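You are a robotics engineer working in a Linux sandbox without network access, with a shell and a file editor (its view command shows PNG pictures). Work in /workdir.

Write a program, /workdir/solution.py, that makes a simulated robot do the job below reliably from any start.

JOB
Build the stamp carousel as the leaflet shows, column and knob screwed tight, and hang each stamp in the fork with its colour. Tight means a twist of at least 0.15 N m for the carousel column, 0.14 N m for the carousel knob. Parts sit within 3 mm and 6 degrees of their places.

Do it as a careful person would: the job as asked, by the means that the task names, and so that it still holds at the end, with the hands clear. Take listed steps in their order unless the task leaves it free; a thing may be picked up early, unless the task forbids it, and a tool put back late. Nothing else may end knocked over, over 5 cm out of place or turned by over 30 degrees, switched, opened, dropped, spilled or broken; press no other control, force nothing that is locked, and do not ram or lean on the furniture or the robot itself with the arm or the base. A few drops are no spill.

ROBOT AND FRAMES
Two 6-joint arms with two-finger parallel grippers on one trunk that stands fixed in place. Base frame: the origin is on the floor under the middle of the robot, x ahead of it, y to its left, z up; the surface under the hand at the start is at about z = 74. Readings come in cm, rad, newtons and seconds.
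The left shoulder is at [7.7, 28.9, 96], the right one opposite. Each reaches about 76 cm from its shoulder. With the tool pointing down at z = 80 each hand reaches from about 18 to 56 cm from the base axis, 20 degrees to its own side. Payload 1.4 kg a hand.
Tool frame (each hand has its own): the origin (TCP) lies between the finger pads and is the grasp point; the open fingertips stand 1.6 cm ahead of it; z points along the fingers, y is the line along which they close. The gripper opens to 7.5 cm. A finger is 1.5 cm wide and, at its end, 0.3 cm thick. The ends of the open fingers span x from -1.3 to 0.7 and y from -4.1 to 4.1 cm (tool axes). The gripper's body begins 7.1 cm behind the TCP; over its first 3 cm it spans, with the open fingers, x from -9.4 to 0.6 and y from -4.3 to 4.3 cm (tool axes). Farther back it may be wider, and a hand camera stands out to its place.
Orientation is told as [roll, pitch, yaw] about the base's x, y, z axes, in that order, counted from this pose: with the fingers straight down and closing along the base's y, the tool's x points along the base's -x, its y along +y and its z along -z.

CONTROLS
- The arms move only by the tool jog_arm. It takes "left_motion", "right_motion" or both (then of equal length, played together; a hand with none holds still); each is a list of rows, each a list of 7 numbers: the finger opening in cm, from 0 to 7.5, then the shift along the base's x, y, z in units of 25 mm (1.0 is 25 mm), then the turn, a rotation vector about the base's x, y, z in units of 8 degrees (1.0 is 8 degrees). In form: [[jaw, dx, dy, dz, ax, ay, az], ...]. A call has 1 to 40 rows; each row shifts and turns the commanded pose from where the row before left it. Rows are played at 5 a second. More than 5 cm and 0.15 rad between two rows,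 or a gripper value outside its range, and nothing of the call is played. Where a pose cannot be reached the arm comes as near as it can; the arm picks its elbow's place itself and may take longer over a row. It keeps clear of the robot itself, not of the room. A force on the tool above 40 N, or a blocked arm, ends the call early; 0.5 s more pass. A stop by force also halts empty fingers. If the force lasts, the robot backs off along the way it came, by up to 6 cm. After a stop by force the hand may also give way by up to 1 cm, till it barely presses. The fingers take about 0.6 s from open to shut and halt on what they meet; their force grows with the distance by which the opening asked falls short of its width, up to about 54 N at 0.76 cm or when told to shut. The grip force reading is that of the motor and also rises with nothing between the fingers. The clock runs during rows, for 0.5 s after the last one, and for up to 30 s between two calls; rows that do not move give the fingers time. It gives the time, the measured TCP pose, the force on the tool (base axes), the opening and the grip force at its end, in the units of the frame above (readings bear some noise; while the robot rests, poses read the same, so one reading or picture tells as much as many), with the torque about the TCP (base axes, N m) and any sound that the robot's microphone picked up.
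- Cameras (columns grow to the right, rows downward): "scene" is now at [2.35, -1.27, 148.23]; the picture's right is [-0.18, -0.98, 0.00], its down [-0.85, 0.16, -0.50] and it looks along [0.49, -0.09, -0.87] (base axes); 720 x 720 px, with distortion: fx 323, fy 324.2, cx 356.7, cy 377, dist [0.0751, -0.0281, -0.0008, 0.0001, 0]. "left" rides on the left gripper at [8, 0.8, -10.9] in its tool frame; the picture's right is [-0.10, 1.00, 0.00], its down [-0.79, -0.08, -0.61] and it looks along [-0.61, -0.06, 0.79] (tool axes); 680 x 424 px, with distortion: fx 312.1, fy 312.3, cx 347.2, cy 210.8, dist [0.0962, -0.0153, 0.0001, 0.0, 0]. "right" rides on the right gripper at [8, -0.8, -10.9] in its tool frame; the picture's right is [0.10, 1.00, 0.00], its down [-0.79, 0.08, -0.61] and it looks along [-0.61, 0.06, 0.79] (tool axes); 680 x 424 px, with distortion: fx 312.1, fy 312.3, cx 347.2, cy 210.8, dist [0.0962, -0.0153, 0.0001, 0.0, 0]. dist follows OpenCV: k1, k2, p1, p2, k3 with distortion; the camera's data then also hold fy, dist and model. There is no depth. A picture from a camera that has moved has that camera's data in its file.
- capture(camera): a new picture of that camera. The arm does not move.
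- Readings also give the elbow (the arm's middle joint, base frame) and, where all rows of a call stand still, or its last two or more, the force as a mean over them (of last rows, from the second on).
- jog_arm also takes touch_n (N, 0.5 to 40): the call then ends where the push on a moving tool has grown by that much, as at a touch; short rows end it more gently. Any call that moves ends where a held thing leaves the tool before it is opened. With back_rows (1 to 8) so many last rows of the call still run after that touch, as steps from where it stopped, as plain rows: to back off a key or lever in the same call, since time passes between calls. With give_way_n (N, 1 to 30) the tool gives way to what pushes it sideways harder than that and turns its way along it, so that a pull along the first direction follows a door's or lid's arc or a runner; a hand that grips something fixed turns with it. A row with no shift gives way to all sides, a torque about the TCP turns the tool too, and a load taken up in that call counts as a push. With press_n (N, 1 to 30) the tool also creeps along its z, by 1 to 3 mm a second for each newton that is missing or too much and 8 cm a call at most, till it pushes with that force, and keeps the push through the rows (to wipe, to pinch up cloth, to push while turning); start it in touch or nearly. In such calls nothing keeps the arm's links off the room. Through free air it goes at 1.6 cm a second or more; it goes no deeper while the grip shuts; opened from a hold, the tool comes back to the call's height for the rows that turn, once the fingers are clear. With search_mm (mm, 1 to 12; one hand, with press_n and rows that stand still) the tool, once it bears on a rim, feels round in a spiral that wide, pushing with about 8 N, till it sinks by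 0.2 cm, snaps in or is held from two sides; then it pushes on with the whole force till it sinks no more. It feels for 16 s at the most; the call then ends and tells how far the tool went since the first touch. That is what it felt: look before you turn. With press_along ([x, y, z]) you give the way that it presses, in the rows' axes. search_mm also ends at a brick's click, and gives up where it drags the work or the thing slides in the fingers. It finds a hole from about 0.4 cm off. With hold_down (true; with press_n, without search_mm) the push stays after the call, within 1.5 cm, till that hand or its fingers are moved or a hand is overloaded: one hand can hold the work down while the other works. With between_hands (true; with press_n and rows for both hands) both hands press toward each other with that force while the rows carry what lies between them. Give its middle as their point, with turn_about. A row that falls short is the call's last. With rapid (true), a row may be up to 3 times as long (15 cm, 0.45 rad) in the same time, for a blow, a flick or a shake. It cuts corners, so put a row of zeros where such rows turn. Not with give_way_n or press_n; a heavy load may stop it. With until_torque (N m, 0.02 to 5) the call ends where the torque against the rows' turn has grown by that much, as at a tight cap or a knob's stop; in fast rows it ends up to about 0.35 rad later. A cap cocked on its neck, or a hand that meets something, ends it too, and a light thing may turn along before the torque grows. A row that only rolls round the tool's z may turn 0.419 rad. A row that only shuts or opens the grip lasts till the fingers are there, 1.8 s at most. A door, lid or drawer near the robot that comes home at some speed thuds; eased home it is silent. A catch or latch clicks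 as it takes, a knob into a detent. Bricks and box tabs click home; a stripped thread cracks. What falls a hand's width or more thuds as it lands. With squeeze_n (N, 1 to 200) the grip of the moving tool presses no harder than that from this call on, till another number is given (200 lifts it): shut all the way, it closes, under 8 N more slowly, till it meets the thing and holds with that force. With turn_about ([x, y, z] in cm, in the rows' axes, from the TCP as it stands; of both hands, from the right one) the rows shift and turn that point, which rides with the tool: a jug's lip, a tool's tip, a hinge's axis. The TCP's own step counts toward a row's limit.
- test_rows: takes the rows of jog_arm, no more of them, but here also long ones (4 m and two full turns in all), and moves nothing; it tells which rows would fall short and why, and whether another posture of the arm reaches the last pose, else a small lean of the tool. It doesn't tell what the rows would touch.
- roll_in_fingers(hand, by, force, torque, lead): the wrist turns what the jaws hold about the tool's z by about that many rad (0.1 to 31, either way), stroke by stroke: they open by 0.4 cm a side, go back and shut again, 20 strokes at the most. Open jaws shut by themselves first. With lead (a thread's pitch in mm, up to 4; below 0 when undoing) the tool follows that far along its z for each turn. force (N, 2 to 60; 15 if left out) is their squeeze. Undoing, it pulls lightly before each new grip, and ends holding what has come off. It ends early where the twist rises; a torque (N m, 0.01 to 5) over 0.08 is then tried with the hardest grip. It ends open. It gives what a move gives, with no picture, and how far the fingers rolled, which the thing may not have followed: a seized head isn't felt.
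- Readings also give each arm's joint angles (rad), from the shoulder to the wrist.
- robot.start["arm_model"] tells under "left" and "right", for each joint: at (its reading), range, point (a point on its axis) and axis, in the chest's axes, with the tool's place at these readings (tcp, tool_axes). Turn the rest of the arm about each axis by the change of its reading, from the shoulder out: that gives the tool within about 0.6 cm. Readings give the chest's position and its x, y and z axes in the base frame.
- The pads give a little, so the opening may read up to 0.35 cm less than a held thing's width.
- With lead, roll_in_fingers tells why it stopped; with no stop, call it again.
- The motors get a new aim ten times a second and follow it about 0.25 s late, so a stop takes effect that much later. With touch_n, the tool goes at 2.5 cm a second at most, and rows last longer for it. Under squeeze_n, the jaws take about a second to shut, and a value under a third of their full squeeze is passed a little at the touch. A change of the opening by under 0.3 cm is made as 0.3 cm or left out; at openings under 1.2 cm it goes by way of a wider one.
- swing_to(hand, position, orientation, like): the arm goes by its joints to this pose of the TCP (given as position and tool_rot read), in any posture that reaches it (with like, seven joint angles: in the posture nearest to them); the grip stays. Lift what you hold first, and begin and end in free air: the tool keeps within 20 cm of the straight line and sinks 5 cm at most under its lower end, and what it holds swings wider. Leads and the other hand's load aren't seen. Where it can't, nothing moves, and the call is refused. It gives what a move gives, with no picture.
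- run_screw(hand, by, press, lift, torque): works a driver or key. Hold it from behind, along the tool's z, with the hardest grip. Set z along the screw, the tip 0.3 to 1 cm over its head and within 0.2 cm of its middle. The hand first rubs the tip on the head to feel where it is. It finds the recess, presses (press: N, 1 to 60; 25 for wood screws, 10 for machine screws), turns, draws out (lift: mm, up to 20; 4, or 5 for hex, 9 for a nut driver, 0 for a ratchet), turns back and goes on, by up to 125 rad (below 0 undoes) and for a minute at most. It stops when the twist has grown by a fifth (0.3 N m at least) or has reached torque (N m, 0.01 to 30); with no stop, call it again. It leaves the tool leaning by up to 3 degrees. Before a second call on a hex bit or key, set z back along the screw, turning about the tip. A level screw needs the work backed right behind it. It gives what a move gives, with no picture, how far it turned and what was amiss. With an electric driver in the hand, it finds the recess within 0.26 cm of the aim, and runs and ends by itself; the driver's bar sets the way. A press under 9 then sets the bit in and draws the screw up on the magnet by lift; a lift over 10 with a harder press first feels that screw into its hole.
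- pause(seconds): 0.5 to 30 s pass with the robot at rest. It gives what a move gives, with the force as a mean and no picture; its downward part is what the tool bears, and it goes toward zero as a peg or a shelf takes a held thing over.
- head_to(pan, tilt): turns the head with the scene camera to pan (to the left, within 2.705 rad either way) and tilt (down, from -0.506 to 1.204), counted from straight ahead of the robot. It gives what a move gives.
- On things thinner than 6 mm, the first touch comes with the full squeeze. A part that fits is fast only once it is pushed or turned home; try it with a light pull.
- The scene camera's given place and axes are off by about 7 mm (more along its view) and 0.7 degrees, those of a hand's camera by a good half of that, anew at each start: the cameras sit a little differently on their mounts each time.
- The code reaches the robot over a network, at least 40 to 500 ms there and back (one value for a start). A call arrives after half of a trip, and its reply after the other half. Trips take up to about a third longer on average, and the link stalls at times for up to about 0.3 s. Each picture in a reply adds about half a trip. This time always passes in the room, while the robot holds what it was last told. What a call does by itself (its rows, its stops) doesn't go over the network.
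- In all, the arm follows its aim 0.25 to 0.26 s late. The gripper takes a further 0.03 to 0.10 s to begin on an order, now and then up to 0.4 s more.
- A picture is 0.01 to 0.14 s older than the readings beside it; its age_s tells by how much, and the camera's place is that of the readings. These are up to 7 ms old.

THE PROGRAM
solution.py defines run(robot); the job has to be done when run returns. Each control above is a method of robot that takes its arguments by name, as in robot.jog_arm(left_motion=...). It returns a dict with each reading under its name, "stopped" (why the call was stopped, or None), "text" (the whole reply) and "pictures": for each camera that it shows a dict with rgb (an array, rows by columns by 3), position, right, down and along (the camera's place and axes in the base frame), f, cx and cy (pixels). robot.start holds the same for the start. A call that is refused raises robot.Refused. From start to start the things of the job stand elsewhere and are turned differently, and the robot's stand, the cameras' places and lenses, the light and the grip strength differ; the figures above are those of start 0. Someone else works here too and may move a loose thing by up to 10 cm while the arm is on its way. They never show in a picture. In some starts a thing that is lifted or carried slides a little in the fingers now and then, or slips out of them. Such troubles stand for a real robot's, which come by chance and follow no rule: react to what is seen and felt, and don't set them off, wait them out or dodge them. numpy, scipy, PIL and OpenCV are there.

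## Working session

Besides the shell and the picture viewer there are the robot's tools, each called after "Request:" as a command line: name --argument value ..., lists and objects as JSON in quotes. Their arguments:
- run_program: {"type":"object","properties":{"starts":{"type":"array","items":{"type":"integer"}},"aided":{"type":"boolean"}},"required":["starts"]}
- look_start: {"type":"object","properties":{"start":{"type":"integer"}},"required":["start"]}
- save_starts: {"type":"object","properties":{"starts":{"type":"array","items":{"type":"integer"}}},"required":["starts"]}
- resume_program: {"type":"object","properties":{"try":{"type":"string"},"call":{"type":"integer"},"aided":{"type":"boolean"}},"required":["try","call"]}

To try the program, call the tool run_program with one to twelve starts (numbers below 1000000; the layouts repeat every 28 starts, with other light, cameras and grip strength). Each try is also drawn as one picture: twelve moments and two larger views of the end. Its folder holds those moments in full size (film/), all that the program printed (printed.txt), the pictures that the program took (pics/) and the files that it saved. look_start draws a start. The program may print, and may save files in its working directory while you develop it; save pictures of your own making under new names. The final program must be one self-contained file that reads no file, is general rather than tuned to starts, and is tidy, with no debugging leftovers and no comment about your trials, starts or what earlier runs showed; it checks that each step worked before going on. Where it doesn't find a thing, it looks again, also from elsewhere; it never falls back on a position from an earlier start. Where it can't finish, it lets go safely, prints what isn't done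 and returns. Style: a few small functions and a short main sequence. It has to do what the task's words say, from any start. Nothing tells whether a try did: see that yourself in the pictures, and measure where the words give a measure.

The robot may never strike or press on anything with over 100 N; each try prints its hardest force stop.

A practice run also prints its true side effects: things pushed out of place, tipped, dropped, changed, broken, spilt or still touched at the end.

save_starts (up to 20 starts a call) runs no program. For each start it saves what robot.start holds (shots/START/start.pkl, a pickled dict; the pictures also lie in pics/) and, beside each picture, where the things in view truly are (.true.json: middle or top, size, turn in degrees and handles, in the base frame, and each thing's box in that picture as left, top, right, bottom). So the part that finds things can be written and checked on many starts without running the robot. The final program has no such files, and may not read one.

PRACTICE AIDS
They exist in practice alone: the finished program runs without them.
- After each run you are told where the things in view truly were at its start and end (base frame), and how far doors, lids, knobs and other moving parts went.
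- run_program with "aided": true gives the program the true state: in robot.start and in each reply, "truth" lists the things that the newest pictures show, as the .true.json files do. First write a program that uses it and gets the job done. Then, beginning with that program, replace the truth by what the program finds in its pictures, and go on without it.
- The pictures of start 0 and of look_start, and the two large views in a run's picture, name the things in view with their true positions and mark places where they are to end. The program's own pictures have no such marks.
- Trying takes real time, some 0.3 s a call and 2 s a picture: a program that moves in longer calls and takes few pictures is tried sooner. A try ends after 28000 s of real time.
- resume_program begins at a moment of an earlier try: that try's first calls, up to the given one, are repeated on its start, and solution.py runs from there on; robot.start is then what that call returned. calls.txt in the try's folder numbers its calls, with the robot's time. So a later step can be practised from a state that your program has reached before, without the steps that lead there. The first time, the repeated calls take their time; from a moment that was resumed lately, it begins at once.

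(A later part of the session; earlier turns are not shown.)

```bash
cd /workdir; cat src/a_geo.py src/b_see.py
```

```text
"""Builds the stamp carousel and hangs each stamp in the fork of its colour.

One Kalman filter holds the errors of both arms, of the three cameras and of every thing's pose.
It is fed by fitting the things' outlines to the pictures; all moves are planned on what it holds.
Lengths are in cm, angles in rad, and a pose is a 4 x 4 matrix or a stack of them.
"""
from collections import namedtuple
from contextlib import suppress
from functools import cached_property, lru_cache

import cv2
import numpy as np
from numpy.linalg import inv, norm
from scipy.spatial import ConvexHull, cKDTree
from scipy.spatial.transform import Rotation

X, Y, Z = 0, 1, 2
EYE = np.eye(4)
UP = np.array([0., 0., 1.])
TABLE = 74.0
RANDOM = np.random.default_rng(0)


# ---------------------------------------------------------------- geometry

def shift(x=0., y=0., z=0.):
    offset = np.stack(np.broadcast_arrays(x, y, z), -1)
    pose = np.tile(EYE, offset.shape[:-1] + (1, 1))
    pose[..., :3, 3] = offset
    return pose


def turn(axis, angle):
    pose = np.tile(EYE, np.shape(angle) + (1, 1))
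    i, j = (axis + 1) % 3, (axis + 2) % 3
    pose[..., i, i] = pose[..., j, j] = np.cos(angle)
    pose[..., j, i] = np.sin(angle)
    pose[..., i, j] = -np.sin(angle)
    return pose


def twist(step):
    """The pose that a shift and a rotation vector, six numbers in all, stand for."""
    pose = shift(*step[..., :3].T)
    pose[..., :3, :3] = Rotation.from_rotvec(step[..., 3:]).as_matrix()
    return pose


def untwist(pose):
    return np.concatenate([pose[..., :3, 3], Rotation.from_matrix(pose[..., :3, :3]).as_rotvec()], -1)


def adjoint(pose):
    """Carries a small twist from the frame of the pose to the base frame."""
    matrix = np.kron(np.eye(2), pose[:3, :3])
    matrix[:3, 3:] = np.cross(pose[:3, 3], pose[:3, :3].T).T
    return matrix


def apply(pose, points):
    return np.asarray(points, float) @ np.swapaxes(pose[..., :3, :3], -1, -2) + pose[..., None, :3, 3]


def unit(vectors):
    return vectors / np.maximum(norm(vectors, axis=-1, keepdims=True), 1e-9)


def circle(count):
    return np.arange(count) * 2 * np.pi / count


def tilt(pose):
    return np.arccos(np.clip(pose[..., Z, Z], -1, 1))


def upright(pose):
    """The turn about z that comes nearest to the pose."""
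    return turn(Z, np.arctan2(pose[Y, X], pose[X, X]))


def grid(*axes):
    return np.stack(np.meshgrid(*axes, indexing="ij"), -1).reshape(-1, len(axes)).astype(float)


# ---------------------------------------------------------------- shapes

class Shape:
    """Edges to look for in pictures, and convex solids that hide things and must not be hit."""

    def __init__(self):
        self.edges = np.zeros((0, 4, 3))  # point, tangent and the normals of the two faces that meet there
        self.solids = []
        self.skin = np.zeros((0, 3))

    def edge(self, points, tangents, one, other, crease=False):
        """An edge shows where just one of its faces does; a crease shows with its second face."""
        self.edges = np.vstack([self.edges, np.stack(
            np.broadcast_arrays(points, tangents, -other if crease else one, other), 1)])

    def line(self, corners, one=UP, other=-UP, step=0.25):
        corners = np.array(corners, float)
        for a, b in zip(corners, corners[1:]):
            count = int(np.clip(round(norm(b - a) / step), 1, 40))
            self.edge(a + (b - a) * (np.arange(count)[:, None] + 0.5) / count, unit(b - a), one, other)
        return self

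    def solid(self, corners, step=0.4):
        hull = ConvexHull(corners)
        middle = corners.mean(0)
        radius = norm(corners - middle, axis=1).max()
        self.solids.append((np.unique(hull.equations.round(5), axis=0), middle, radius))
        shares = np.linspace(0, 1, int(3 * radius / step) + 2)
        a, b = grid(shares, shares).T
        points = (np.c_[a * b, a * (1 - b), 1 - a] @ corners[hull.simplices]).reshape(-1, 3)
        points = np.vstack([corners, points])
        self.skin = np.vstack([self.skin, points[np.unique((points / step).round(), axis=0, return_index=True)[1]]])
        return self

    def lathe(self, profile, creases=(), at=(0, 0, 0)):
        """A body of revolution, from its (radius, height) profile."""
        def swept(pair, angles):
            return np.c_[pair[0] * np.cos(angles), pair[0] * np.sin(angles), pair[1] + 0 * angles]

        profile = np.array(profile, float)
        slopes = unit(np.diff(profile, axis=0))
        normals = slopes[:, ::-1] * [1, -1]
        for i in range(1, len(profile) - 1):
            ring = circle(int(8 + 22 * profile[i, 0]))
            self.edge(at + swept(profile[i], ring), swept([1, 0], ring + np.pi / 2),
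                      swept(normals[i - 1], ring), swept(normals[i], ring), i in creases)
        ring = circle(40)
        for low, high, slope, normal in zip(profile, profile[1:], slopes, normals):
            if slope[1] > 0:
                count = round(norm(high - low) / 0.25)
                for k in range(count):
                    self.edge(swept(low + (high - low) * (k + 0.5) / count, ring), swept(slope, ring),
                              swept(normal, ring - ring[1] / 2), swept(normal, ring + ring[1] / 2))
                self.solid(np.vstack([swept(low, ring[::2]), swept(high, ring[::2])]))
        return self

    def block(self, half_x, half_y, height, step=0.25):
        corners = np.array([[1, 1, 0], [-1, 1, 0], [-1, -1, 0], [1, -1, 0]]) * [half_x, half_y, 0]
        for a, b in zip(corners, np.roll(corners, -1, 0)):
            side = np.cross(unit(b - a), UP)
            self.line([a, b], side, -UP, step)
            self.line([a + UP * height, b + UP * height], side, UP, step)
            self.line([a, a + UP * height], side, unit(a - b), step)
        return self.solid(np.vstack([corners, corners + UP * height]), 1.6 * step)

    @cached_property
    def ball(self):
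        middle = (self.skin.min(0) + self.skin.max(0)) / 2
        return middle, norm(self.skin - middle, axis=1).max()

    def hides(self, eye, points, grow):
        """Which of the points lie behind the shape, seen from the eye."""
        def near(middle, radius):
            return np.flatnonzero(norm(middle - eye) ** 2 - (rays @ (middle - eye)) ** 2 < (radius + abs(grow)) ** 2)

        hidden = np.zeros(len(points), bool)
        rays = unit(points - eye)
        for planes, middle, radius in self.solids if len(near(*self.ball)) else ():
            which = near(middle, radius)
            there = points[which] @ planes[:, :3].T + planes[:, 3] - grow
            here = eye @ planes[:, :3].T + planes[:, 3] - grow
            crossing = there / np.where(there == here, 1e-9, there - here)
            hidden[which] |= (np.where(there > here, crossing, 0).max(1, initial=0)
                              < np.where(there < here, crossing, 1).min(1, initial=1))
        return hidden


# Colours as shares of the table's; the first eight in their order round the wheel.
COLOURS = {"red": (.76, .25, .27), "orange": (.97, .54, .28), "yellow": (.94, .83, .27), "green": (.30, .59, .33),
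           "teal": (.24, .62, .64), "blue": (.27, .39, .75), "purple": (.51, .32, .69), "pink": (.95, .51, .74),
           "black": (.29, .30, .31), "white": (.90, .93, .97), "steel": (.58, .53, .48),
           "brass": (.70, .55, .22), "shadow": (.20, .13, .04), "wood": (.80, .63, .43), "table": (.9, .9, .9)}
STAMP_COLOURS = list(COLOURS)[:8]
BOARD = (9.0, 38.0, 0.6)  # half depth, half width, height
BOSS, STUD = 2.2, 3.4  # heights on the foot
SHOULDER, SPINDLE, COLUMN = 8.0, 12.7, 13.6  # heights on the column
COLLAR, PLATE, HUB, KNOB = 1.2, 0.31, 2.2, 2.08
CHIN = 4.65  # a stamp hangs by the underside of its head, this far over its sole
DOT, FORK, MOUTH = 4.3, 6.55, 8.33  # radii on the wheel
SIDES = turn(Z, -circle(4)) @ shift(1.4, 0, 1.05)  # the sides of a stamp's block, each facing along its x
LABEL = grid([0], np.linspace(-.8, .8, 5), (-.25, 0, .25))  # spots on a side that its label would cover

# paint: spots with their radii and colours; rests: the poses in which it can lie;
# width: its width where it is gripped; floor: how far down on it the fingertips go; weight: in newtons.
Kind = namedtuple("Kind", "shape paint rests width floor weight", defaults=(None, None, .25))


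def lying(height, lean=np.pi / 2):
    return list(turn(Z, circle(24)) @ shift(z=height) @ turn(Y, lean))


def wheel_shape():
    shape = Shape().lathe([(0, PLATE), (1.29, PLATE), (1.29, HUB), (.58, HUB), (0, HUB)], (2, 3))
    prong = np.array([[5.9, .53, PLATE], [7.68, .53, PLATE], [MOUTH, 1.03, PLATE]])
    tooth = np.vstack([prong, apply(turn(Z, np.pi / 4), prong[::-1] * [1, -1, 1])])
    for fork in turn(Z, circle(8)):
        shape.lathe([(1, PLATE), (.8, PLATE), (0, PLATE)], (1,), fork[:3, X] * DOT)
        shape.line(apply(fork, np.vstack([prong[0] * [1, -1, 1], tooth])))
        shape.solid(apply(fork, np.vstack([tooth, tooth * [1, 1, 0]])))
    return shape.solid(apply(turn(Z, circle(16)), [[5.9, 0, 0], [5.9, 0, PLATE]]).reshape(-1, 3))


def leaflet_shape():
    sheet = shift(z=.5) @ turn(Y, .543)
    shape = Shape().solid(apply(sheet, grid((0, .4), (-21, 21), (0, 30.4))), 1.2)
    shape.line(apply(sheet, [(0, 21, 12), (0, 21, 30.4), (0, -21, 30.4), (0, -21, 12)]), step=1)
    for height in (9.4, 17.9):
        shape.line(apply(sheet, [(0, 20, height), (0, -20, height)]), step=2)
    return shape


def catalogue():
    board = Shape().block(*BOARD, .5).solid(grid((-1, 1), (16, 18), (.6, 2.4)))  # with the wheel's peg
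    foot = Shape().lathe([(0, 0), (6.18, 0), (6.18, .81), (1.6, 1.6), (1.4, BOSS), (.39, BOSS), (.39, STUD), (0, STUD)])
    column = Shape().lathe([(0, 0), (1.24, 0), (1.24, SHOULDER - .1), (1.14, SHOULDER), (.5, SHOULDER),
                            (.5, SPINDLE - .1), (.39, SPINDLE), (.39, COLUMN - .1), (.3, COLUMN), (0, COLUMN)], (3, 6, 8))
    collar = Shape().lathe([(0, 0), (1.06, 0), (1.06, COLLAR), (.56, COLLAR), (0, COLLAR)], (2, 3))
    knob = Shape().lathe([(0, 0), (1.46, 0), (1.46, 1.69), (1.03, KNOB), (0, KNOB)], (2,))
    stamp = Shape().block(1.37, 1.37, 1.78).lathe([(0, 1.78), (.78, 1.78), (.45, 2.45), (.45, CHIN), (1.12, CHIN),
                                                   (1.14, 5.63), (.91, 6.19), (0, 6.4)])
    dots = [((DOT * np.cos(a), DOT * np.sin(a), PLATE), .3, colour) for a, colour in zip(circle(8), STAMP_COLOURS)]
    kinds = {
        "board": Kind(board, [((0, 0, .6), (6, 35, 0), "wood")], [EYE]),
        "leaflet": Kind(leaflet_shape(), [((11.2, 15.3, 19.1), 1, "black")], turn(Z, np.arange(-.24, .25, .06))),
        "foot": Kind(foot, [((0, 0, 1), 3, "black")], [EYE], .78, BOSS + .15, 9.5),
        "wheel": Kind(wheel_shape(), [((0, 0, PLATE), 2.4, "white")] + dots, turn(Z, circle(40)), 2.58, .6, 1.7)}
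    for colour in STAMP_COLOURS:
        kinds[colour + " stamp"] = Kind(stamp, [((0, 0, 5.4), .4, colour)],
                                        list(turn(Z, circle(24)[:6])) + lying(1.49, 1.64), 2.28, CHIN)
    kinds["knob"] = Kind(knob, [((0, 0, 1), .7, "black")],
                         [EYE, shift(z=KNOB) @ turn(Y, np.pi)] + lying(1.46), 2.92, .3)
    kinds["column"] = Kind(column, [((0, 0, 7.2), .8, "steel")], [EYE] + lying(1.24), 2.48, 6.3, 3.3)
    for name in ("first collar", "second collar"):
        kinds[name] = Kind(collar, [((0, 0, .8), .65, "brass"), ((0, 0, COLLAR), .1, "shadow")],
                           [EYE] + lying(1.06), 2.12, .2)
    return kinds


@lru_cache(maxsize=None)
def hand_shape(gap):
    """Fingers, gripper body and camera in the tool frame, with the fingers' outline as that camera sees it."""
    outline = [[(.52, 0, 1.56), (-.11, 0, 1.56)], [(-.62, 0, 1.4), (-1.77, 0, .1), (-3.27, 0, -2.3)],
               [(.62, .263, 1.5), (.81, .442, -.4)], [(.81, .588, -1.3), (.81, 1.757, -4.1)]]
    cuts = [grid((back, .62), (0, thick), (z,))
            for z, back, thick in ((1.6, -.5, .3), (-1, -2.6, .65), (-4.8, -5.5, 2.25), (-7.1, -9.4, 2.25))]
    shape = Shape()
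    for finger in (np.diag([1, side, 1, 1]) @ shift(y=gap / 2) for side in (1, -1)):
        for corners in outline:
            shape.line(apply(finger, corners), step=0.1)
        for a, b, step in zip(cuts, cuts[1:], (.6, 1.2, 2)):
            shape.solid(apply(finger, np.vstack([a, b])), step)
    shape.solid(grid((-9.4, .6), (-4.8, 4.8), (-6.2, -10.1)), 2)
    shape.solid(grid((-7.8, -1), (-3.4, 3.4), (-10.1, -19)), 2.5)
    shape.solid(grid((-1, 7), (-1.3, 1.3), (-11.3, -12.8)), 1.5)
    return shape.solid(grid((7, 10.5), (-2.1, 2.1), (-10.1, -13.6)), 1.5)


def link_shapes():
    """Generous hulls of upper arm, forearm and wrist, each in the frame of its joint."""
    cube = grid(*[(-1, 1)] * 3)
    ends = [[(0, 0, 0), (0, 0, 26.4)], [(0, 0, 0), (6, 0, 6), (24.5, 0, 6)], [(0, 0, 0), (7.4, 0, 0), (7.4, 0, 5)]]
    return [None] + [Shape().solid(np.vstack([4 * cube + end for end in link]), 3.5) for link in ends] + [None, None]


# ---------------------------------------------------------------- what is known

class Belief:
    """The joint covariance of the errors of all nodes."""

    def __init__(self):
        self.nodes = []
        self.cov = np.zeros((0, 0))

    def enrol(self, node):
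        self.nodes.append(node)
        self.cov = np.pad(self.cov, (0, 6))
        return slice(len(self.cov) - 6, len(self.cov))

    def sensitivity(self, node, camera):
        """How the errors move the node against the camera, as a twist in the node's frame."""
        return adjoint(inv(node.pose)) @ (node.jacobian() - camera.jacobian())

    def update(self, node, camera, fit):
        """Takes in the fit, going over it again since large errors do not add up linearly."""
        slope = self.sensitivity(node, camera)
        doubt = slope @ self.cov @ slope.T
        seen = inv(camera.pose) @ fit.pose
        gain = self.cov @ slope.T @ inv(doubt + 1e-10 * np.eye(6))
        for _ in range(2):
            change = twist((gain @ untwist(inv(node.pose) @ camera.pose @ seen)).reshape(-1, 6))
            for other, step in zip(self.nodes, change):
                other.error = other.error @ step
        self.cov -= self.cov @ slope.T @ fit.weight @ slope @ self.cov
        self.cov = (self.cov + self.cov.T) / 2


class Node:
    """A frame that hangs on its parent with an uncertain error; the room itself is None."""
    name, pivot = None, (0, 0, 0)

    def __init__(self, belief, parent=None, given=EYE, spread=(0,) * 6, shape=None):
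        self.belief, self.slot = belief, belief.enrol(self)
        self.parent, self.given, self.error, self.shape = parent, given, EYE, shape
        self.loosen(spread)

    @property
    def local(self):
        return self.given @ self.error

    @property
    def pose(self):
        return self.parent.pose @ self.local if self.parent else self.local

    def rides_on(self, node):
        return self is node or bool(self.parent and self.parent.rides_on(node))

    def jacobian(self):
        matrix = self.parent.jacobian() if self.parent else np.zeros((6, len(self.belief.cov)))
        matrix[:, self.slot] = adjoint(self.pose)
        return matrix

    def doubt(self, local, spread):
        """The covariance for a spread that is given along the parent's axes and about the pivot."""
        carry = adjoint(shift(*self.pivot)) @ np.kron(np.eye(2), local[:3, :3].T)
        return carry @ np.diag(np.square(spread)) @ carry.T

    def loosen(self, spread, keep=1.0):
        """Adds doubt, and keeps only a share of what was learnt."""
        cov = self.belief.cov
        cov[self.slot] *= keep
        cov[:, self.slot] *= keep
        cov[self.slot, self.slot] += self.doubt(self.given, spread)
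        self.error = twist(keep * untwist(self.error))

    def put(self, parent, pose, spread):
        self.parent, self.given = parent, inv(parent.pose) @ pose if parent else pose
        self.loosen(spread, keep=0)


class Thing(Node):
    """A thing of the room; it has no shape till it has been found."""

    def __init__(self, belief, name, kind):
        super().__init__(belief)
        self.name, self.kind, self.pivot = name, kind, kind.paint[0][0]
        self.credit = 0.  # how well the last clear view bore it out
        self.signs = np.zeros(4)  # how much speaks for a label on each of its sides

    @property
    def held(self):
        return bool(self.parent) and not isinstance(self.parent, Thing)

    @property
    def label_odds(self):
        return np.exp(2 * self.signs) / np.exp(2 * self.signs).sum()

    def forget(self):
        self.shape, self.parent, self.credit = None, None, 0.


# ---------------------------------------------------------------- pictures

Fit = namedtuple("Fit", "quality shown pose weight")
PLAIN = ("steel", "white")  # these look like the table, and show by their edges
GLOSSY = ("brass", "shadow")
SPOTS = grid((-1, 0, 1), (-1, 0, 1), [0])
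GOOD, FAIR = 0.55, 0.44  # the least quality of a fit that finds a thing, and of one that confirms it
UNSEEN = Fit(0, 0, None, None)


def colour_distance(seen, name):
    ratio = np.log((seen + .08) / (np.float32(COLOURS[name]) + .08))
    return norm(ratio - 0.7 * ratio.mean(-1, keepdims=True), axis=-1)


def plainness(eyes):
    """From 0 to 1, how plainly a side of a stamp shows to cameras at these places in its frame."""
    return (78 * eyes[..., X] / (eyes ** 2).sum(-1) - .4).clip(0, 1)


def direction(normals):
    return np.round(np.arctan2(normals[:, 1], normals[:, 0]) * 8 / np.pi).astype(int) % 8


class Picture:
    def __init__(self, data, camera):
        self.camera = camera
        self.rgb = data["rgb"].astype(np.float32) / 255
        self.light = cv2.GaussianBlur(self.rgb ** np.float32(2.2), (0, 0), 0.7)
        self.focal, self.centre = np.array([data["f"], data["fy"]]), np.array([data["cx"], data["cy"]])
        self.lens = np.array(data["dist"], float)
        self.size = np.array(self.rgb.shape[1::-1])

    def project(self, pose, points):
        ahead = apply(inv(self.camera.pose) @ pose, points)
        flat = ahead[..., :2] / np.maximum(ahead[..., 2:], 1e-3)
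        r2 = np.minimum((flat ** 2).sum(-1, keepdims=True), 3)
        skew = self.lens[[3, 2]]
        bent = flat * (1 + self.lens[0] * r2 + self.lens[1] * r2 ** 2 + 2 * (flat.clip(-2, 2) @ skew)[..., None])
        return (bent + r2 * skew) * self.focal + self.centre

    def inside(self, pixels):
        return ((pixels > 3) & (pixels < self.size - 4)).all(-1)

    @staticmethod
    def sample(image, pixels):
        return cv2.remap(image, pixels.astype(np.float32), None, cv2.INTER_CUBIC, borderMode=cv2.BORDER_REPLICATE)

    def in_view(self, node, pose, points):
        """Which points of a node at this pose are neither out of the picture nor behind something else."""
        shown = self.inside(self.project(pose, points))
        camera = self.camera.pose
        for other in self.camera.belief.nodes:
            if other.shape and other is not node and other.name != "board" and shown.any():
                back = inv(other.pose)
                eye = apply(back @ camera, [[0, 0, 2.5 if other is self.camera.parent else 0]])[0]
                shown &= ~other.shape.hides(eye, apply(back @ pose, points), 0 if isinstance(other, Thing) else .2)
        return shown

    def silhouette(self, shape, pose):
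        eye = (inv(pose) @ self.camera.pose)[:3, 3]
        faces = np.einsum("nij,nj->ni", shape.edges[:, 2:], eye - shape.edges[:, 0]) > 0
        edges = shape.edges[faces[:, 0] != faces[:, 1]]
        own_hand = self.camera.parent and shape is self.camera.parent.shape
        return edges if own_hand else edges[~shape.hides(eye, edges[:, 0], -0.02)]

    def outline(self, node, shape, pose):
        """The edges that show at this pose, and their share of the whole silhouette."""
        edges = self.silhouette(shape, pose)
        shown = self.in_view(node, pose, edges[:, 0])
        return edges[shown], shown.sum() / max(1, len(shown))

    def pixels(self, edges, pose):
        """Where the edges lie in the picture, and their normals there."""
        pixels = self.project(pose, edges[:, 0])
        return pixels, unit(self.project(pose, edges[:, 0] + 0.01 * edges[:, 1]) - pixels)[:, ::-1] * [1, -1]

    def linearise(self, edges, pose, step):
        """Pixels and normals of the edges, and how the pixels move with the step."""
        pixels, normals = self.pixels(edges, pose @ twist(step))
        return pixels, normals, (self.project(pose @ twist(step + 1e-4 * np.eye(6)), edges[:, 0]) - pixels) / 1e-4

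    @cached_property
    def edge_maps(self):
        """Edge strength in eight directions, spread out widely, a little and not at all."""
        smooth = cv2.GaussianBlur(self.rgb, (0, 0), 0.8)
        dx, dy = cv2.Sobel(smooth, -1, 1, 0), cv2.Sobel(smooth, -1, 0, 1)
        strength = np.array([norm(dx * np.cos(a) + dy * np.sin(a), axis=2) for a in np.float32(circle(16)[:8])])
        clear = (strength - np.roll(strength, 4, 0)).clip(0) / (strength + 0.2)
        return [np.array([cv2.blur(cv2.dilate(layer, np.ones((k, k))), (k, k)) for layer in clear]) for k in (5, 3, 1)]

    def scan(self, pixels, normals, slopes, doubt):
        """The step within the doubt that lays an outline best on the picture's edges, by a narrowing random search."""
        root = np.linalg.cholesky(doubt)
        moves = root.T @ slopes.reshape(6, -1)
        sizes, axes = np.linalg.eigh(moves @ moves.T / len(pixels))
        sizes = np.sqrt(sizes.clip(1e-9))
        if sizes.max() < 0.8:
            return np.zeros(6)
        some = RANDOM.permutation(len(pixels))[:90]
        moves = np.einsum("ij,jnk->ink", (root @ axes).T, slopes[:, some])
        tries = 1.3 * RANDOM.normal(size=(int(np.clip(4 * np.prod(1 + sizes), 150, 6000)), 6))
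        for maps, reach in zip(self.edge_maps[:1] + self.edge_maps, (2.5, 1.5, .8, 0)):
            score = self.lookup(maps, direction(normals[some]), pixels[some] + np.tensordot(tries, moves, 1))
            best = tries[np.argsort(0.003 * (tries ** 2).sum(1) - score)[:12]]
            tries = np.vstack([best, best.repeat(15, 0) + RANDOM.normal(size=(180, 6)) * np.minimum(reach / sizes, .6)])
        return root @ axes @ best[0]

    def snap(self, pixels, normals, span):
        """How far along each normal the nearest strong edge lies, and how clear it is."""
        offsets = np.arange(-span - 1, span + 1.01, 0.5)
        line = pixels[:, None] + normals[:, None] * offsets[:, None]
        light = sum(self.sample(self.light, line + side * normals[:, None, ::-1] * [1, -1]) for side in (-1, 0, 1)) / 3
        level = (light[:, 4:] + light[:, :-4]).mean(2).clip(1e-3) / 2
        rise = norm(light[:, 2:] - light[:, :-2], axis=2)
        before, here, after = rise[:, :-2], rise[:, 1:-1], rise[:, 2:]
        strength = np.where((here > before) & (here >= after), 32 * here * level ** -0.545, 0)
        peak = np.arange(len(pixels)), (strength * np.exp(-(offsets[2:-2] / span) ** 2)).argmax(1)
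        fine = offsets[2:-2] + (0.25 * (before - after) / np.minimum(before - 2 * here + after, -1e-9)).clip(-.5, .5)
        return fine[peak], ((strength[peak] - 1.5) / 5).clip(0, 1)

    def fit(self, node, shape, pose, doubt):
        """Lays the shape's outline on the picture near the pose; the quality is the share that finds an edge."""
        edges, shown = self.outline(node, shape, pose)
        if len(edges) < 20 or shown < (0.1 if node.parent else 0.25):
            return UNSEEN
        sight = (inv(pose) @ self.camera.pose)[:3, 3] - edges[:, 0].mean(0)
        extent = norm(edges[:, 0].std(0))
        about = adjoint(shift(*edges[:, 0].mean(0)))
        flaws = np.diag(np.repeat([0.005 + 0.003 * extent + 0.0005 * norm(sight), 0.002 + 0.02 / extent], 3) ** 2)
        flaws[:3, :3] += np.outer(sight, sight) * (0.001 + 0.025 / extent) ** 2
        true_doubt, doubt = doubt, doubt + about @ flaws @ about.T
        blur = np.hypot(0.8, 0.05 * self.focal[0] / norm(sight))
        step = self.scan(*self.linearise(edges, pose, np.zeros(6)), doubt)
        edges, shown = self.outline(node, shape, pose @ twist(step))
        if len(edges) < 20:
            return UNSEEN
        for span in (3, 3, 2, 2, 2):
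            pixels, normals, slopes = self.linearise(edges, pose, step)
            slope = (slopes * normals).sum(2)
            miss, clear = self.snap(pixels, normals, round(span * blur))
            trust = clear / (1 + (2.5 * miss / span / blur) ** 2) ** 2 / (0.7 * blur) ** 2
            information = slope * trust @ slope.T
            damping = inv(np.eye(6) + information @ doubt)
            pull = damping @ slope @ (trust * (miss + step @ slope))
            step = doubt @ pull
        quality = np.mean((clear > 0.2) & (abs(miss) < blur)) - 0.01 * max(0, step @ pull - 16)
        if isinstance(node, Thing) and not node.held and quality > FAIR:
            quality -= self.off_colour(node, pose @ twist(step))
        return Fit(quality, shown, pose @ twist(true_doubt @ pull), damping @ information)

    @cached_property
    def white(self):
        """The table's colour, which is the commonest among those with much blue in them."""
        pixels = self.project(EYE, grid(np.arange(21, 70), np.arange(-45, 45), [TABLE]))
        colours = self.sample(self.rgb, np.vstack([pixels[self.inside(pixels)], self.centre])[None])[0]
        return np.median(colours[colours[:, 2] >= np.percentile(colours[:, 2], 70)], axis=0).clip(0.05)

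    def likeness(self, colour):
        """Where the picture has this colour."""
        if colour in PLAIN:
            return self.edge_maps[1].max(0).clip(.2, .6) - .2
        own, table, wood = (np.exp(-(colour_distance(self.rgb / self.white, name) / .25) ** 2)
                            for name in (colour, "table", "wood"))
        return own / (own + table + wood + 0.2)

    def lookup(self, maps, layers, pixels):
        at = pixels.round().astype(int).clip(0, self.size - 1)
        return maps[layers, at[..., 1], at[..., 0]].mean(-1)

    def promise(self, thing, pose, moves, alike):
        """How much speaks for the thing at the pose, moved in the picture by each of the moves."""
        edges = self.silhouette(thing.kind.shape, pose)
        if len(edges) < 20:
            return np.zeros(len(moves))
        pixels, normals = self.pixels(edges[::1 + len(edges) // 60], pose)
        point, radius, _ = thing.kind.paint[0]
        within = self.project(pose, point + radius * SPOTS)
        beyond = np.vstack([pixels + 4 * unit(pixels - pixels.mean(0)), 1.9 * pixels - 0.9 * pixels.mean(0)])[::3]
        return (self.lookup(self.edge_maps[0], direction(normals), pixels + moves[:, None])
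                + 0.7 * self.lookup(alike[None], 0, within + moves[:, None])
                - self.lookup(alike[None], 0, beyond + moves[:, None]))

    def off_colour(self, thing, pose):
        """How much the colours speak against the thing being at this pose."""
        eye, misses = (inv(pose) @ self.camera.pose)[:3, 3], []
        for point, radius, colour in thing.kind.paint:
            spots = point + radius * SPOTS
            before = spots + 1.8 * unit(eye - spots)
            spots = spots[self.in_view(thing, pose, before) & ~thing.kind.shape.hides(eye, before, 0)]
            if len(spots) and colour != "steel":
                seen = self.sample(self.rgb, self.project(pose, spots)[None])[0].clip(0) / self.white
                own = colour_distance(seen, colour)
                rivals = STAMP_COLOURS if colour in STAMP_COLOURS else [colour]
                nearest = np.min([colour_distance(seen, rival) for rival in rivals], axis=0)
                misses.append(np.percentile((own - (.55 if colour in GLOSSY else .25)).clip(0) + 2 * (own - nearest), 35))
        return np.mean(misses or 0)

    def label_sign(self, stamp, side):
        """Above zero if this side of the stamp shows its pale label, below zero if it shows wood."""
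        spots = LABEL[self.in_view(stamp, side, LABEL)]
        if len(spots) < 5:
            return 0.
        red, _, blue = (self.sample(self.rgb, self.project(side, spots)[None])[0].clip(0) / self.white + .03).T
        pallor = np.clip(20 * (.33 - np.median(np.log(red / blue))), -4, 4)
        return pallor * plainness((inv(side) @ self.camera.pose)[:3, 3]) * len(spots) / len(LABEL)
```

```bash
cd /workdir; cat src/c_arm.py src/d_bench.py
```

```text
# ---------------------------------------------------------------- arms

JOINT_AXES = (Z, Y, Y, Y, Z, X)
JOINT_PLACES = [EYE, shift(2), shift(z=26.4), shift(24.5, 0, 6), shift(7.4), EYE]
JOINT_RANGE = np.array([[-1.9, -1.5, -1.0, -1.535, -1.535, -2.059], [1.9, 2.05, 1.45, 1.535, 1.535, 2.059]])
STRETCHED = -0.7  # with the elbow much straighter than this, the arm shakes
FLANGE = turn(Y, np.pi / 2) @ shift(4.4, 0, 16.63)
MASSES = {1: (1.5, (0, 0, 13.2)), 2: (1.0, (12.2, 0, 3)), 3: (.45, (3.7, 0, 3)), 4: (.4, (2, 0, 0)), 5: (.7, (8, 0, -1))}
STIFFNESS = np.array([80, 80, 80, 10, 10, 10])  # N m per rad
DOWN = turn(Y, np.pi)  # the tool with its fingers straight down
SLACK = np.array([.05, .05, .05, .002, .002, .002])  # what the arm's model leaves unexplained
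BIAS = np.radians([0, .2, .2, .1, 0, 0])  # how far the joints rest from their aims
WIDE, SHUT = 7.5, 0.3  # finger gaps


class Setback(Exception):
    """A step has not worked."""


def chain(base, q, errors=(EYE,) * 6):
    frames = [base]
    for i, axis in enumerate(JOINT_AXES):
        frames.append(frames[-1] @ JOINT_PLACES[i] @ turn(axis, q[..., i]) @ errors[i])
    return frames[1:]


def joints_for(pose):
    """The joint angles of an ideal arm for a tool pose in its base's frame; NaN beyond its reach."""
    wrist = pose @ inv(FLANGE)
    x, y, z = (wrist[..., i, 3] for i in range(3))
    azimuth = np.arctan2(y, x)
    wrist = turn(Z, -azimuth) @ wrist
    pitch = np.arctan2(-wrist[..., Z, X], wrist[..., X, X])
    wrist = turn(Y, -pitch) @ wrist
    out, up = np.hypot(x, y) - 2 - 7.4 * np.cos(pitch), z + 7.4 * np.sin(pitch)
    upper, fore = 26.4, np.hypot(24.5, 6)
    cosine = (out ** 2 + up ** 2 - upper ** 2 - fore ** 2) / (2 * upper * fore)
    bend = np.arccos(np.where(abs(cosine) < 1, cosine, np.nan))
    shoulder = np.arctan2(out, up) - np.arctan2(fore * np.sin(bend), upper + fore * cosine)
    elbow = bend + np.arctan2(6, 24.5) - np.pi / 2
    return np.stack([azimuth, shoulder, elbow, pitch - shoulder - elbow, np.arctan2(wrist[..., Y, X], wrist[..., X, X]),
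                     np.arctan2(wrist[..., Z, Y], wrist[..., Z, Z])], -1)


def reachable(q):
    if not np.isfinite(q).all():
        raise Setback("it is out of reach")
    return q


def weight_torques(q, masses=MASSES):
    frames = chain(EYE, q)
    torques = np.zeros(q.shape)
    for link, (mass, centre) in masses.items():
        for i in range(1, link + 1):
            lever = apply(frames[link], [centre])[..., 0, :] - frames[i][..., :3, 3]
            torques[..., i] -= 0.0981 * mass * (np.cross(lever, UP) * frames[i][..., :3, JOINT_AXES[i]]).sum(-1)
    return torques


def load_torques(q, load):
    return weight_torques(q, {5: (load / 9.81, FLANGE[:3, 3])})


def droop(q):
    """What play and sag add to the wrist's angles behind the motors."""
    torques = weight_torques(q) * [0, 0, 0, 1, 1, 0]
    return np.radians(0.2 * np.tanh(torques / 0.15) + 0.19 * torques)


def friction(q, load):
    """How far each joint trails its aim while it moves."""
    torques = abs(weight_torques(q) + load_torques(q, load))
    return np.radians([.62, .8, .6, 1.1, 1, .82] + torques * [0, .1, .09, .2, .2, 0])


def camera_pose(data):
    pose = shift(*data["position"])
    pose[:3, :3] = np.transpose([data["right"], data["down"], data["along"]])
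    return twist(untwist(pose))


class Arm:
    def __init__(self, robot, belief, side):
        self.robot, self.side, self.sign = robot, side, 1 if side == "left" else -1
        self.base = Node(belief, None, shift(6, 30 * self.sign, 96), (1, 1, .8, .004, .012, .007))
        self.links = []
        for axis, spread, shape in zip(JOINT_AXES, (.001, .008, .008, .05, .05, .05), link_shapes()):
            self.links.append(Node(belief, (self.links or [self.base])[-1], EYE, np.eye(6)[3 + axis] * spread, shape))
        self.tool = Node(belief, self.links[-1], FLANGE, SLACK)
        self.q = np.zeros(6)
        self.aim = self.read(robot.start)
        mount = inv(self.aim) @ camera_pose(robot.start["pictures"][side])
        self.camera = Node(belief, self.tool, mount, (.35, .25, .42, .004, .004, .004))
        self.jaw = WIDE
        self.load = 0.  # the newtons that the tool bears up; below zero it presses down
        self.adrift = False  # a stop has left the robot's own aim unknown

    def read(self, reply):
        self.gap = reply[self.side + "_finger_gap"]
        self.torque = reply[self.side + "_wrist_torque"][Z]
        self.tool.shape = hand_shape(round(self.gap, 1))
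        roll, pitch, yaw = reply[self.side + "_tool_rot"]
        pose = shift(*reply[self.side + "_position"]) @ turn(Z, yaw) @ turn(Y, pitch) @ turn(X, roll) @ DOWN
        self.take_pose(pose)
        return pose

    def take_pose(self, pose):
        q = joints_for(inv(self.base.given) @ pose)
        if np.isfinite(q).all():
            keep = np.exp(-0.02 - 2 * norm(q - self.q))
            self.q = q
            self.tool.loosen(SLACK * np.sqrt(1 - keep ** 2), keep)
            self.base.loosen(SLACK * np.sqrt(1 - keep ** 2) / 3)
            for link, place, axis, angle in zip(self.links, JOINT_PLACES, JOINT_AXES, q + droop(q)):
                link.given = place @ turn(axis, angle)

    def frames(self, q):
        """Where the six links and, last, the tool truly are at these joint readings."""
        frames = chain(self.base.pose, q + droop(q), [link.error for link in self.links])
        return frames + [frames[-1] @ self.tool.local]

    def solve(self, pose, margin=-0.15):
        """The joint readings that truly bring the tool to the pose; NaN where there are none."""
        q = joints_for(inv(self.base.pose) @ pose @ inv(self.tool.error))
        q = q - droop(q) - [untwist(link.error)[3 + axis] for link, axis in zip(self.links, JOINT_AXES)]
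        within = ((q > JOINT_RANGE[0] + margin) & (q < JOINT_RANGE[1] - margin)).all(-1, keepdims=True)
        return np.where(within, q, np.nan)

    def play(self, poses, **options):
        """Sends the aim through the poses."""
        rows = []
        for pose in poses:
            step = np.r_[(pose - self.aim)[:3, 3] / 2.5, untwist(pose @ inv(self.aim))[3:] / np.radians(8)]
            parts = 1 + int(max(norm(step[:3]) / 1.95, norm(step[3:]) / 1.06))
            rows += [[float(self.jaw), *(step / parts).tolist()]] * parts
            self.aim = pose
        for first in range(0, len(rows), 40):
            reply = self.robot.jog_arm(**{self.side + "_motion": rows[first:first + 40]}, **options)
            pose = self.read(reply)
            if reply["stopped"] or "out of reach" in reply["text"]:
                self.aim, self.adrift = pose, True
                raise Setback(reply["stopped"] or "the arm can't get there")

    def realign(self):
        """Tells the robot the aim outright, since rows only shift it."""
        angles = Rotation.from_matrix((self.aim @ DOWN)[:3, :3]).as_euler("xyz")
        self.read(self.robot.swing_to(hand=self.side, position=self.aim[:3, 3].tolist(), orientation=angles.tolist()))
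        self.adrift = False

    def steer(self, path):
        aims = np.clip(path - BIAS - load_torques(path, self.load) / STIFFNESS, *JOINT_RANGE)
        self.play(chain(self.base.given, aims)[-1] @ FLANGE)

    def drive(self, path, pace=4.0):
        """Follows the joint path at up to pace cm a row, leading each joint by its friction."""
        path = np.vstack([self.q, reachable(path)])
        tool = self.frames(path)[-1]
        steps = untwist(inv(tool[:-1]) @ tool[1:])
        effort = np.r_[0, np.cumsum(np.maximum(norm(steps[:, :3], axis=1) / pace, norm(steps[:, 3:], axis=1) / .135))]
        count = np.arange(int(effort[-1]) + 3) + 1
        ramp = np.r_[0, np.cumsum(np.minimum(np.minimum(1.5 * count, count[::-1] ** 1.6 / 2), 3))]
        path = np.transpose([np.interp(ramp / ramp[-1] * effort[-1], effort, joint) for joint in path.T])
        lead = np.tanh(np.diff(path, axis=0) / 1e-4) * friction(path[1:], self.load)
        self.steer(np.vstack([path[1:] + lead, path[-1] + lead[-1], path[-1]]))

    def straight(self, *poses, pace=1.5):
        path = [a @ twist(np.linspace(0, untwist(inv(a) @ b), 7)[1:]) for a, b in zip((self.tool.pose,) + poses, poses)]
        self.drive(self.solve(np.vstack(path)), pace)

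    def settle(self, pose, tolerance):
        """Leans on each joint's friction, a little more each time, till the tool rests at the pose."""
        q, lead = reachable(self.solve(pose)), np.zeros(6)
        for _ in range(5):
            if norm((self.tool.pose - pose)[:3, 3] * [1, 1, .6]) < tolerance:
                break
            miss = (q - self.q) * (abs(q - self.q) > .0025)
            lead = np.select([miss * lead > 0, miss == 0], [lead + 1.2 * miss, .8 * lead],
                             .75 * np.sign(miss) * friction(q, self.load))
            self.steer((q + lead)[None])

    def bear(self, load):
        """Stays where it is, with no other force on the tool than this load."""
        self.load = load
        self.steer(self.q[None])

    def grip(self, opening, squeeze=200):
        self.jaw = opening
        self.play([self.aim] * 2, squeeze_n=squeeze)

    def posture(self, x, y, z, yaw, pitch):
        """Joint readings for a tool pose that is given as for the left arm."""
        return self.solve(shift(x, y * self.sign, z) @ turn(Z, np.radians(yaw) * self.sign)
                          @ turn(Y, -np.radians(pitch)) @ DOWN)


# ---------------------------------------------------------------- keeping clear

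HIT = 1000.0
# How far the shoulder leans back and the elbow folds on the way.
DETOURS = [(0, 0), (.12, 0), (.25, 0), (.4, 0), (.1, -.2), (.2, -.35), (.5, .4), (.8, .5)]


def off_robot(points):
    """How far the points are from the robot's trunk, shoulders and mast."""
    x, y, z = points[..., X], abs(points[..., Y]), points[..., Z]
    return np.min([np.maximum(x - 16.5, z - 90), np.maximum(np.hypot(x - 6, y - 30) - 6.5, z - 102),
                   np.hypot(x + 3, y) - 4.5], axis=0)


class Surroundings:
    """Tells how near an arm and its load come to everything else.

    With an opening it looks ahead to a grasp: the hand is then that wide open and the other arm out of the way.
    Spare is the share of its margins that it insists on.
    """

    def __init__(self, arm, opening=None, spare=1.):
        self.arm, self.spare = arm, spare
        nodes = [node for node in arm.base.belief.nodes if node.shape and (isinstance(node, Thing) or not opening)]
        self.others = cKDTree(np.vstack([apply(node.pose, node.shape.skin) for node in nodes
                                         if not node.rides_on(arm.base)]))
        self.parts = [node for node in nodes if isinstance(node, Thing) and node.kind.width]
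        self.hand = hand_shape(round(opening, 1)).skin if opening else arm.tool.shape.skin
        self.margins = np.r_[np.full(sum(len(link.shape.skin) for link in arm.links[2:4]), 2.),
                             0.25 + 0.08 * norm(self.hand, axis=1)]
        for node in nodes:
            if isinstance(node, Thing) and node.rides_on(arm.tool) and not opening:
                load = apply(inv(arm.tool.pose) @ node.pose, node.shape.skin[::1 + len(node.shape.skin) // 400])
                self.hand, self.margins = np.vstack([self.hand, load]), np.r_[self.margins, np.full(len(load), .5)]

    def crowding(self, q, berth, lift=0.):
        """A cost for each set of joint readings: HIT or more for a collision, less for coming within the berth."""
        frames = self.arm.frames(q)
        points = np.concatenate([apply(frames[i], self.arm.links[i].shape.skin) for i in (2, 3)]
                                + [apply(frames[-1], self.hand)], axis=1) + lift * UP
        room = np.min([self.others.query(points, distance_upper_bound=2 + berth)[0], points[..., Z] - TABLE,
                       off_robot(points) - 1], axis=0)
        return ((1 - (room - self.margins) / berth).clip(0) ** 2 + HIT * (room < self.spare * self.margins)).sum(1)

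    def rate(self, poses):
        """A cost for each tool pose, from its crowding and the arm's posture."""
        q = self.arm.solve(poses, 0.15 * self.spare - 0.08)
        able = np.isfinite(q[..., 0])
        cost = np.full(able.shape, np.inf)
        if able.any():
            q = q[able]
            cost[able] = (0.3 * self.crowding(q, 1.0, 0.5) + 0.4 * (q[:, 4:] ** 2).sum(1)
                          + 500 * (STRETCHED - q[:, 2]).clip(0) ** 2
                          + 3 * np.exp(-np.minimum(q - JOINT_RANGE[0], JOINT_RANGE[1] - q) / 0.2).sum(1))
        return np.where(cost < 0.3 * HIT, cost, np.inf)

    def hidden(self, thing, point, poses):
        """Whether other parts hide a point of the thing from the hand's camera, for each tool pose."""
        eyes = (poses @ self.arm.camera.local)[..., :3, 3]
        hidden = np.zeros(eyes.shape[:-1], bool)
        for part in self.parts:
            if part is not thing:
                ends = apply(inv(part.pose), np.vstack([point, eyes.reshape(-1, 3)]))
                hidden |= part.shape.hides(ends[0], ends[1:], .3).reshape(hidden.shape)
        return hidden

    def route(self, goal):
        """A joint path to the goal, by way of two points that a random search moves clear of everything."""
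        def weigh(vias):
            stops = np.vstack([self.arm.q, vias, goal])
            lengths = norm(np.diff(stops, axis=0) * [40, 35, 25, 18, 15, 8], axis=1)
            path = np.vstack([np.linspace(a, b, int(length / 1.5) + 2)[1:]
                              for a, b, length in zip(stops, stops[1:], lengths)])
            crowding = self.crowding(path, 2.5)
            return lengths.sum() + crowding.sum(), crowding, vias, path

        ends = np.array([self.arm.q, goal])
        inside = JOINT_RANGE * 0.96
        inside[:, 0], inside[0, 2] = np.sort(ends[:, 0]) + [-.3, .3], min(STRETCHED, *ends[:, 2])
        best = min((weigh(np.clip(ends + np.array([0, -back, fold, back - fold, 0, 0]), *inside))
                    for back, fold in DETOURS), key=lambda w: w[0])
        for attempt in range(200):
            clear = best[1].max() < max(best[1][0], best[1][-1]) + HIT / 2
            if clear and (attempt > 25 or best[1].sum() < 3 * (1 + best[1][0] + best[1][-1]) < HIT):
                return best[3]
            other = weigh(np.clip(best[2] + RANDOM.normal(size=(2, 6)) * RANDOM.choice([.04, .1, .25]), *inside))
            best = min(best, other, key=lambda w: w[0])
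        raise Setback("no clear way")


def travel(arm, goal):
    if norm(reachable(goal) - arm.q) > 0.03:
        arm.drive(Surroundings(arm).route(goal))


# ---------------------------------------------------------------- finding things

LOOKOUTS = [(27, 36, 97, -15, 0), (40, 25, 97, 3, 13), (36, 8, 96, -15, 10), (27, 22, 92, -50, -5), (38, 44, 94, 10, 0)]


def credit(thing, fit):
    """How well the fit bears the thing out: a half-hidden outline counts less, and so does a part on its side."""
    fallen = fit.pose is not None and tilt(fit.pose) > 0.6
    return fit.quality - 0.4 * max(0, 0.85 - fit.shown) - fallen * (0.04 if "stamp" in thing.name else 0.22)


class Bench:
    """The robot, and what it knows of the things on the table."""

    def __init__(self, robot):
        self.robot, self.belief = robot, Belief()
        self.left, self.right = self.arms = [Arm(robot, self.belief, side) for side in ("left", "right")]
        self.head = Node(self.belief, spread=(.45, .45, .7, .009, .009, .009))
        self.things = {name: Thing(self.belief, name, kind) for name, kind in catalogue().items()}
        self.stamps = [self.things[STAMP_COLOURS[i] + " stamp"] for i in (0, 4, 1, 5, 2, 6, 3, 7)]  # in pairs that balance
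        self.ghosts = []  # things with the places where a close look has not found them

    def capture(self, arm):
        """A picture from the arm's camera, or with no arm from the head's."""
        name = arm.side if arm else "scene"
        data = self.robot.capture(camera=name)["pictures"][name]
        if arm:
            arm.take_pose(camera_pose(data) @ inv(arm.camera.given))
        else:
            self.head.given = camera_pose(data)
        return Picture(data, arm.camera if arm else self.head)

    def track(self, node, picture):
        """Looks for the node where it should be and learns from it; gives the fit."""
        slope = self.belief.sensitivity(node, picture.camera)
        fit = picture.fit(node, node.shape, node.pose, slope @ self.belief.cov @ slope.T)
        if fit.quality > FAIR:
            self.belief.update(node, picture.camera, fit)
            if node in self.stamps:
                signs = np.array([picture.label_sign(node, side) for side in node.pose @ SIDES])
                node.signs = np.where(abs(signs) > .9 * abs(node.signs), signs, node.signs)
        return fit

    def on_board(self, points):
        """How far the points lie within the board's edge."""
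        board = self.things["board"]
        return (BOARD[:2] - abs(apply(inv(board.pose), points)[:, :2])).min(1) - (0 if board.shape else np.inf)

    def ground(self, thing, pose):
        """The height at which the thing would rest there, and the spread of its pose."""
        if not thing.kind.width:
            return TABLE, [1.5, 2, .02, .002, .001, .05]
        if thing.name == "wheel":  # it may sit on its peg
            return TABLE + 1, [.6, .6, .5, .04, .04, .08]
        inward = self.on_board([pose[:3, 3]])[0]
        reach = norm(apply(pose, thing.kind.shape.skin)[:, :2] - pose[:2, 3], axis=1).max()
        if -reach - 0.5 < inward < 0.6:
            return TABLE + .4, [.5, .5, .25, .35 / reach, .35 / reach, .13]
        return TABLE + BOARD[Z] * (inward > 0), [.4, .4, *([.02, .003, .003] if tilt(pose) < 1 else [.08, .04, .04]), .13]

    def guesses(self, thing, picture, rests):
        """The most promising poses for the thing, with their spreads, from all over the table."""
        def laid(rest, point, height):
            pivot = apply(rest, [thing.pivot])[0]
            return shift(*(eye + (point - eye) * (height + pivot[Z] - eye[Z]) / (point[Z] - eye[Z]) - pivot)) @ rest

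        eye = picture.camera.pose[:3, 3]
        alike = picture.likeness(thing.kind.paint[0][2])
        step = 0.25 if thing.kind.shape.ball[1] < 8 else 0.5
        points = grid(np.arange(19, 76 if thing.kind.width else 90, step), np.arange(-57, 57, step),
                      [TABLE + .3 + apply(rests[0], [thing.pivot])[0, Z]])
        pixels = picture.project(EYE, points)
        points = points[(picture.lookup(cv2.dilate(alike, np.ones((15, 15)))[None], 0, pixels[:, None]) > 0.25)
                        & picture.inside(pixels) | (thing.name == "board")]
        points = points[picture.in_view(thing, EYE, points)]
        tiles = points[:, :2] // 7 @ [100, 1]
        ranked = []
        for tile in (points[tiles == number] for number in np.unique(tiles)):
            moves = picture.project(EYE, tile) - picture.project(EYE, [tile.mean(0)])
            scores = np.array([picture.promise(thing, laid(rest, tile.mean(0), TABLE + .3), moves, alike) for rest in rests])
            ranked.append((scores.max(), [(rests[i], tile[scores[i].argmax()]) for i in np.argsort(-scores.max(1))]))
        ranked.sort(key=lambda entry: -entry[0])
        least = 0.45 if thing.kind.paint[0][2] in PLAIN else 0.65
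        for score, choices in ranked[:5]:
            for rest, point in (3 * choices)[:16 if thing.name == "wheel" else 3] if score > max(least, 0.8 * ranked[0][0]) else ():
                height, spread = self.ground(thing, laid(rest, point, TABLE + .3))
                yield laid(rest, point, height), spread

    def taken(self, thing, pose, claim):
        """Whether the thing's twin is at that place, or another part with a better claim to it."""
        return any(norm(apply(other.pose, [other.pivot]) - apply(pose, [thing.pivot])) < 1.7
                   and (other.kind.paint == thing.kind.paint or other.credit > claim + 0.1)
                   for other in self.things.values() if other.shape and other.kind.width and other is not thing)

    def disproved(self, thing, pose):
        return sum(ghost is thing and norm(apply(place - pose, [thing.pivot])) < 1.5 for ghost, place in self.ghosts) > 1

    def search(self, thing, picture):
        """Looks for the thing all over the picture; tells whether it fits somewhere better than where it was."""
        best, found = max(thing.credit + 0.04, GOOD), None
        for standing in (True, False):
            rests = [rest for rest in thing.kind.rests if (tilt(rest) < 1) == standing]
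            for pose, spread in self.guesses(thing, picture, rests) if rests and best < 0.76 else ():
                fit = picture.fit(thing, thing.kind.shape, pose, thing.doubt(pose, spread))
                claim = credit(thing, fit)
                if claim > best and not self.taken(thing, fit.pose, claim) and not self.disproved(thing, fit.pose):
                    best, found = claim, (fit.pose, spread)
        if found:
            same_sides = norm(((found[0] @ SIDES)[:, None] - thing.pose @ SIDES)[..., 3], axis=2) < .9 * bool(thing.shape)
            thing.shape, thing.credit, thing.signs = thing.kind.shape, best, same_sides @ thing.signs
            thing.put(None, *found)
            self.track(thing, picture)
        return bool(found)

    def refind(self, thing, arm, poses, spread, least=GOOD):
        """Looks for a held or mounted thing that has slid or turned to one of the poses."""
        picture, back = self.capture(arm), inv(thing.parent.pose)
        fits = (picture.fit(thing, thing.shape, pose, thing.doubt(back @ pose, spread)) for pose in poses)
        fit = max((fit for fit in fits if fit.shown > .3), key=lambda fit: fit.quality, default=UNSEEN)
        if fit.quality > least:
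            thing.put(thing.parent, fit.pose, spread)
            self.track(thing, picture)

    def look(self, arm, wanted=()):
        """Takes a picture and learns from all it shows; gives the things that it confirms."""
        picture = self.capture(arm)
        eye = picture.camera.pose[:3, 3]
        seen, missed = set(), set()
        for thing in sorted((thing for thing in self.things.values() if thing.shape),
                            key=lambda thing: (not thing.kind.width, norm(thing.pose[:3, 3] - eye) / thing.shape.skin[:, X].max())):
            fit = self.track(thing, picture)
            if fit.quality > FAIR:
                seen.add(thing)
            if fit.shown > 0.6:
                thing.credit = credit(thing, fit)
                if thing not in seen and thing.kind.width:
                    missed.add(thing)
        for thing in self.things.values():
            if (thing in missed or thing in wanted and thing.credit < 0.75) and not thing.parent:
                if self.search(thing, picture):
                    seen.add(thing)
        return seen

    def other(self, arm):
        return self.right if arm is self.left else self.left

    def free_spot(self, thing, centre, distance):
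        """A level place with room around it, about so far from the centre."""
        clutter = np.vstack([apply(other.pose, other.shape.skin) for other in self.things.values()
                             if other.shape and other is not thing])
        spots = grid(np.arange(29, 60), np.arange(-42, 43), [TABLE])
        inward, size = self.on_board(spots), thing.kind.shape.ball[1]
        clear = cKDTree(clutter[clutter[:, Z] > TABLE + 1]).query(spots + 7 * UP)[0]
        cost = (abs(norm(spots[:, :2] - centre, axis=1) - distance) + 0.3 * (10 + size / 2 - clear).clip(0) ** 2
                + 4 * (size + 2.5 - abs(inward)).clip(0) ** 2)
        return shift(*spots[cost.argmin()] + UP * BOARD[Z] * (inward[cost.argmin()] > 0))

    def hunt(self, thing):
        """Looks for the thing from one place after the other."""
        for lookout in LOOKOUTS:
            for arm in self.arms:
                self.park(self.other(arm))
                travel(arm, arm.posture(*lookout))
                for eye in (None, arm):
                    if thing in self.look(eye, [thing]):
                        return
        raise Setback("it is nowhere to be seen")

    def park(self, arm):
        travel(arm, arm.posture(*LOOKOUTS[0]))
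        if arm.adrift:
            with suppress(self.robot.Refused):
                arm.realign()

    def survey(self):
        """Finds everything with the head's camera and calibrates both arms on it."""
        self.robot.head_to(pan=0, tilt=1.05)
        for arm in self.arms:
            self.park(arm)
        self.look(None, self.things.values())
        for arm in self.arms:
            travel(arm, arm.posture(*LOOKOUTS[1]))
            self.track(arm.tool, self.capture(arm))
            self.look(arm, [thing for thing in self.things.values() if thing.kind.width or not thing.shape])
```

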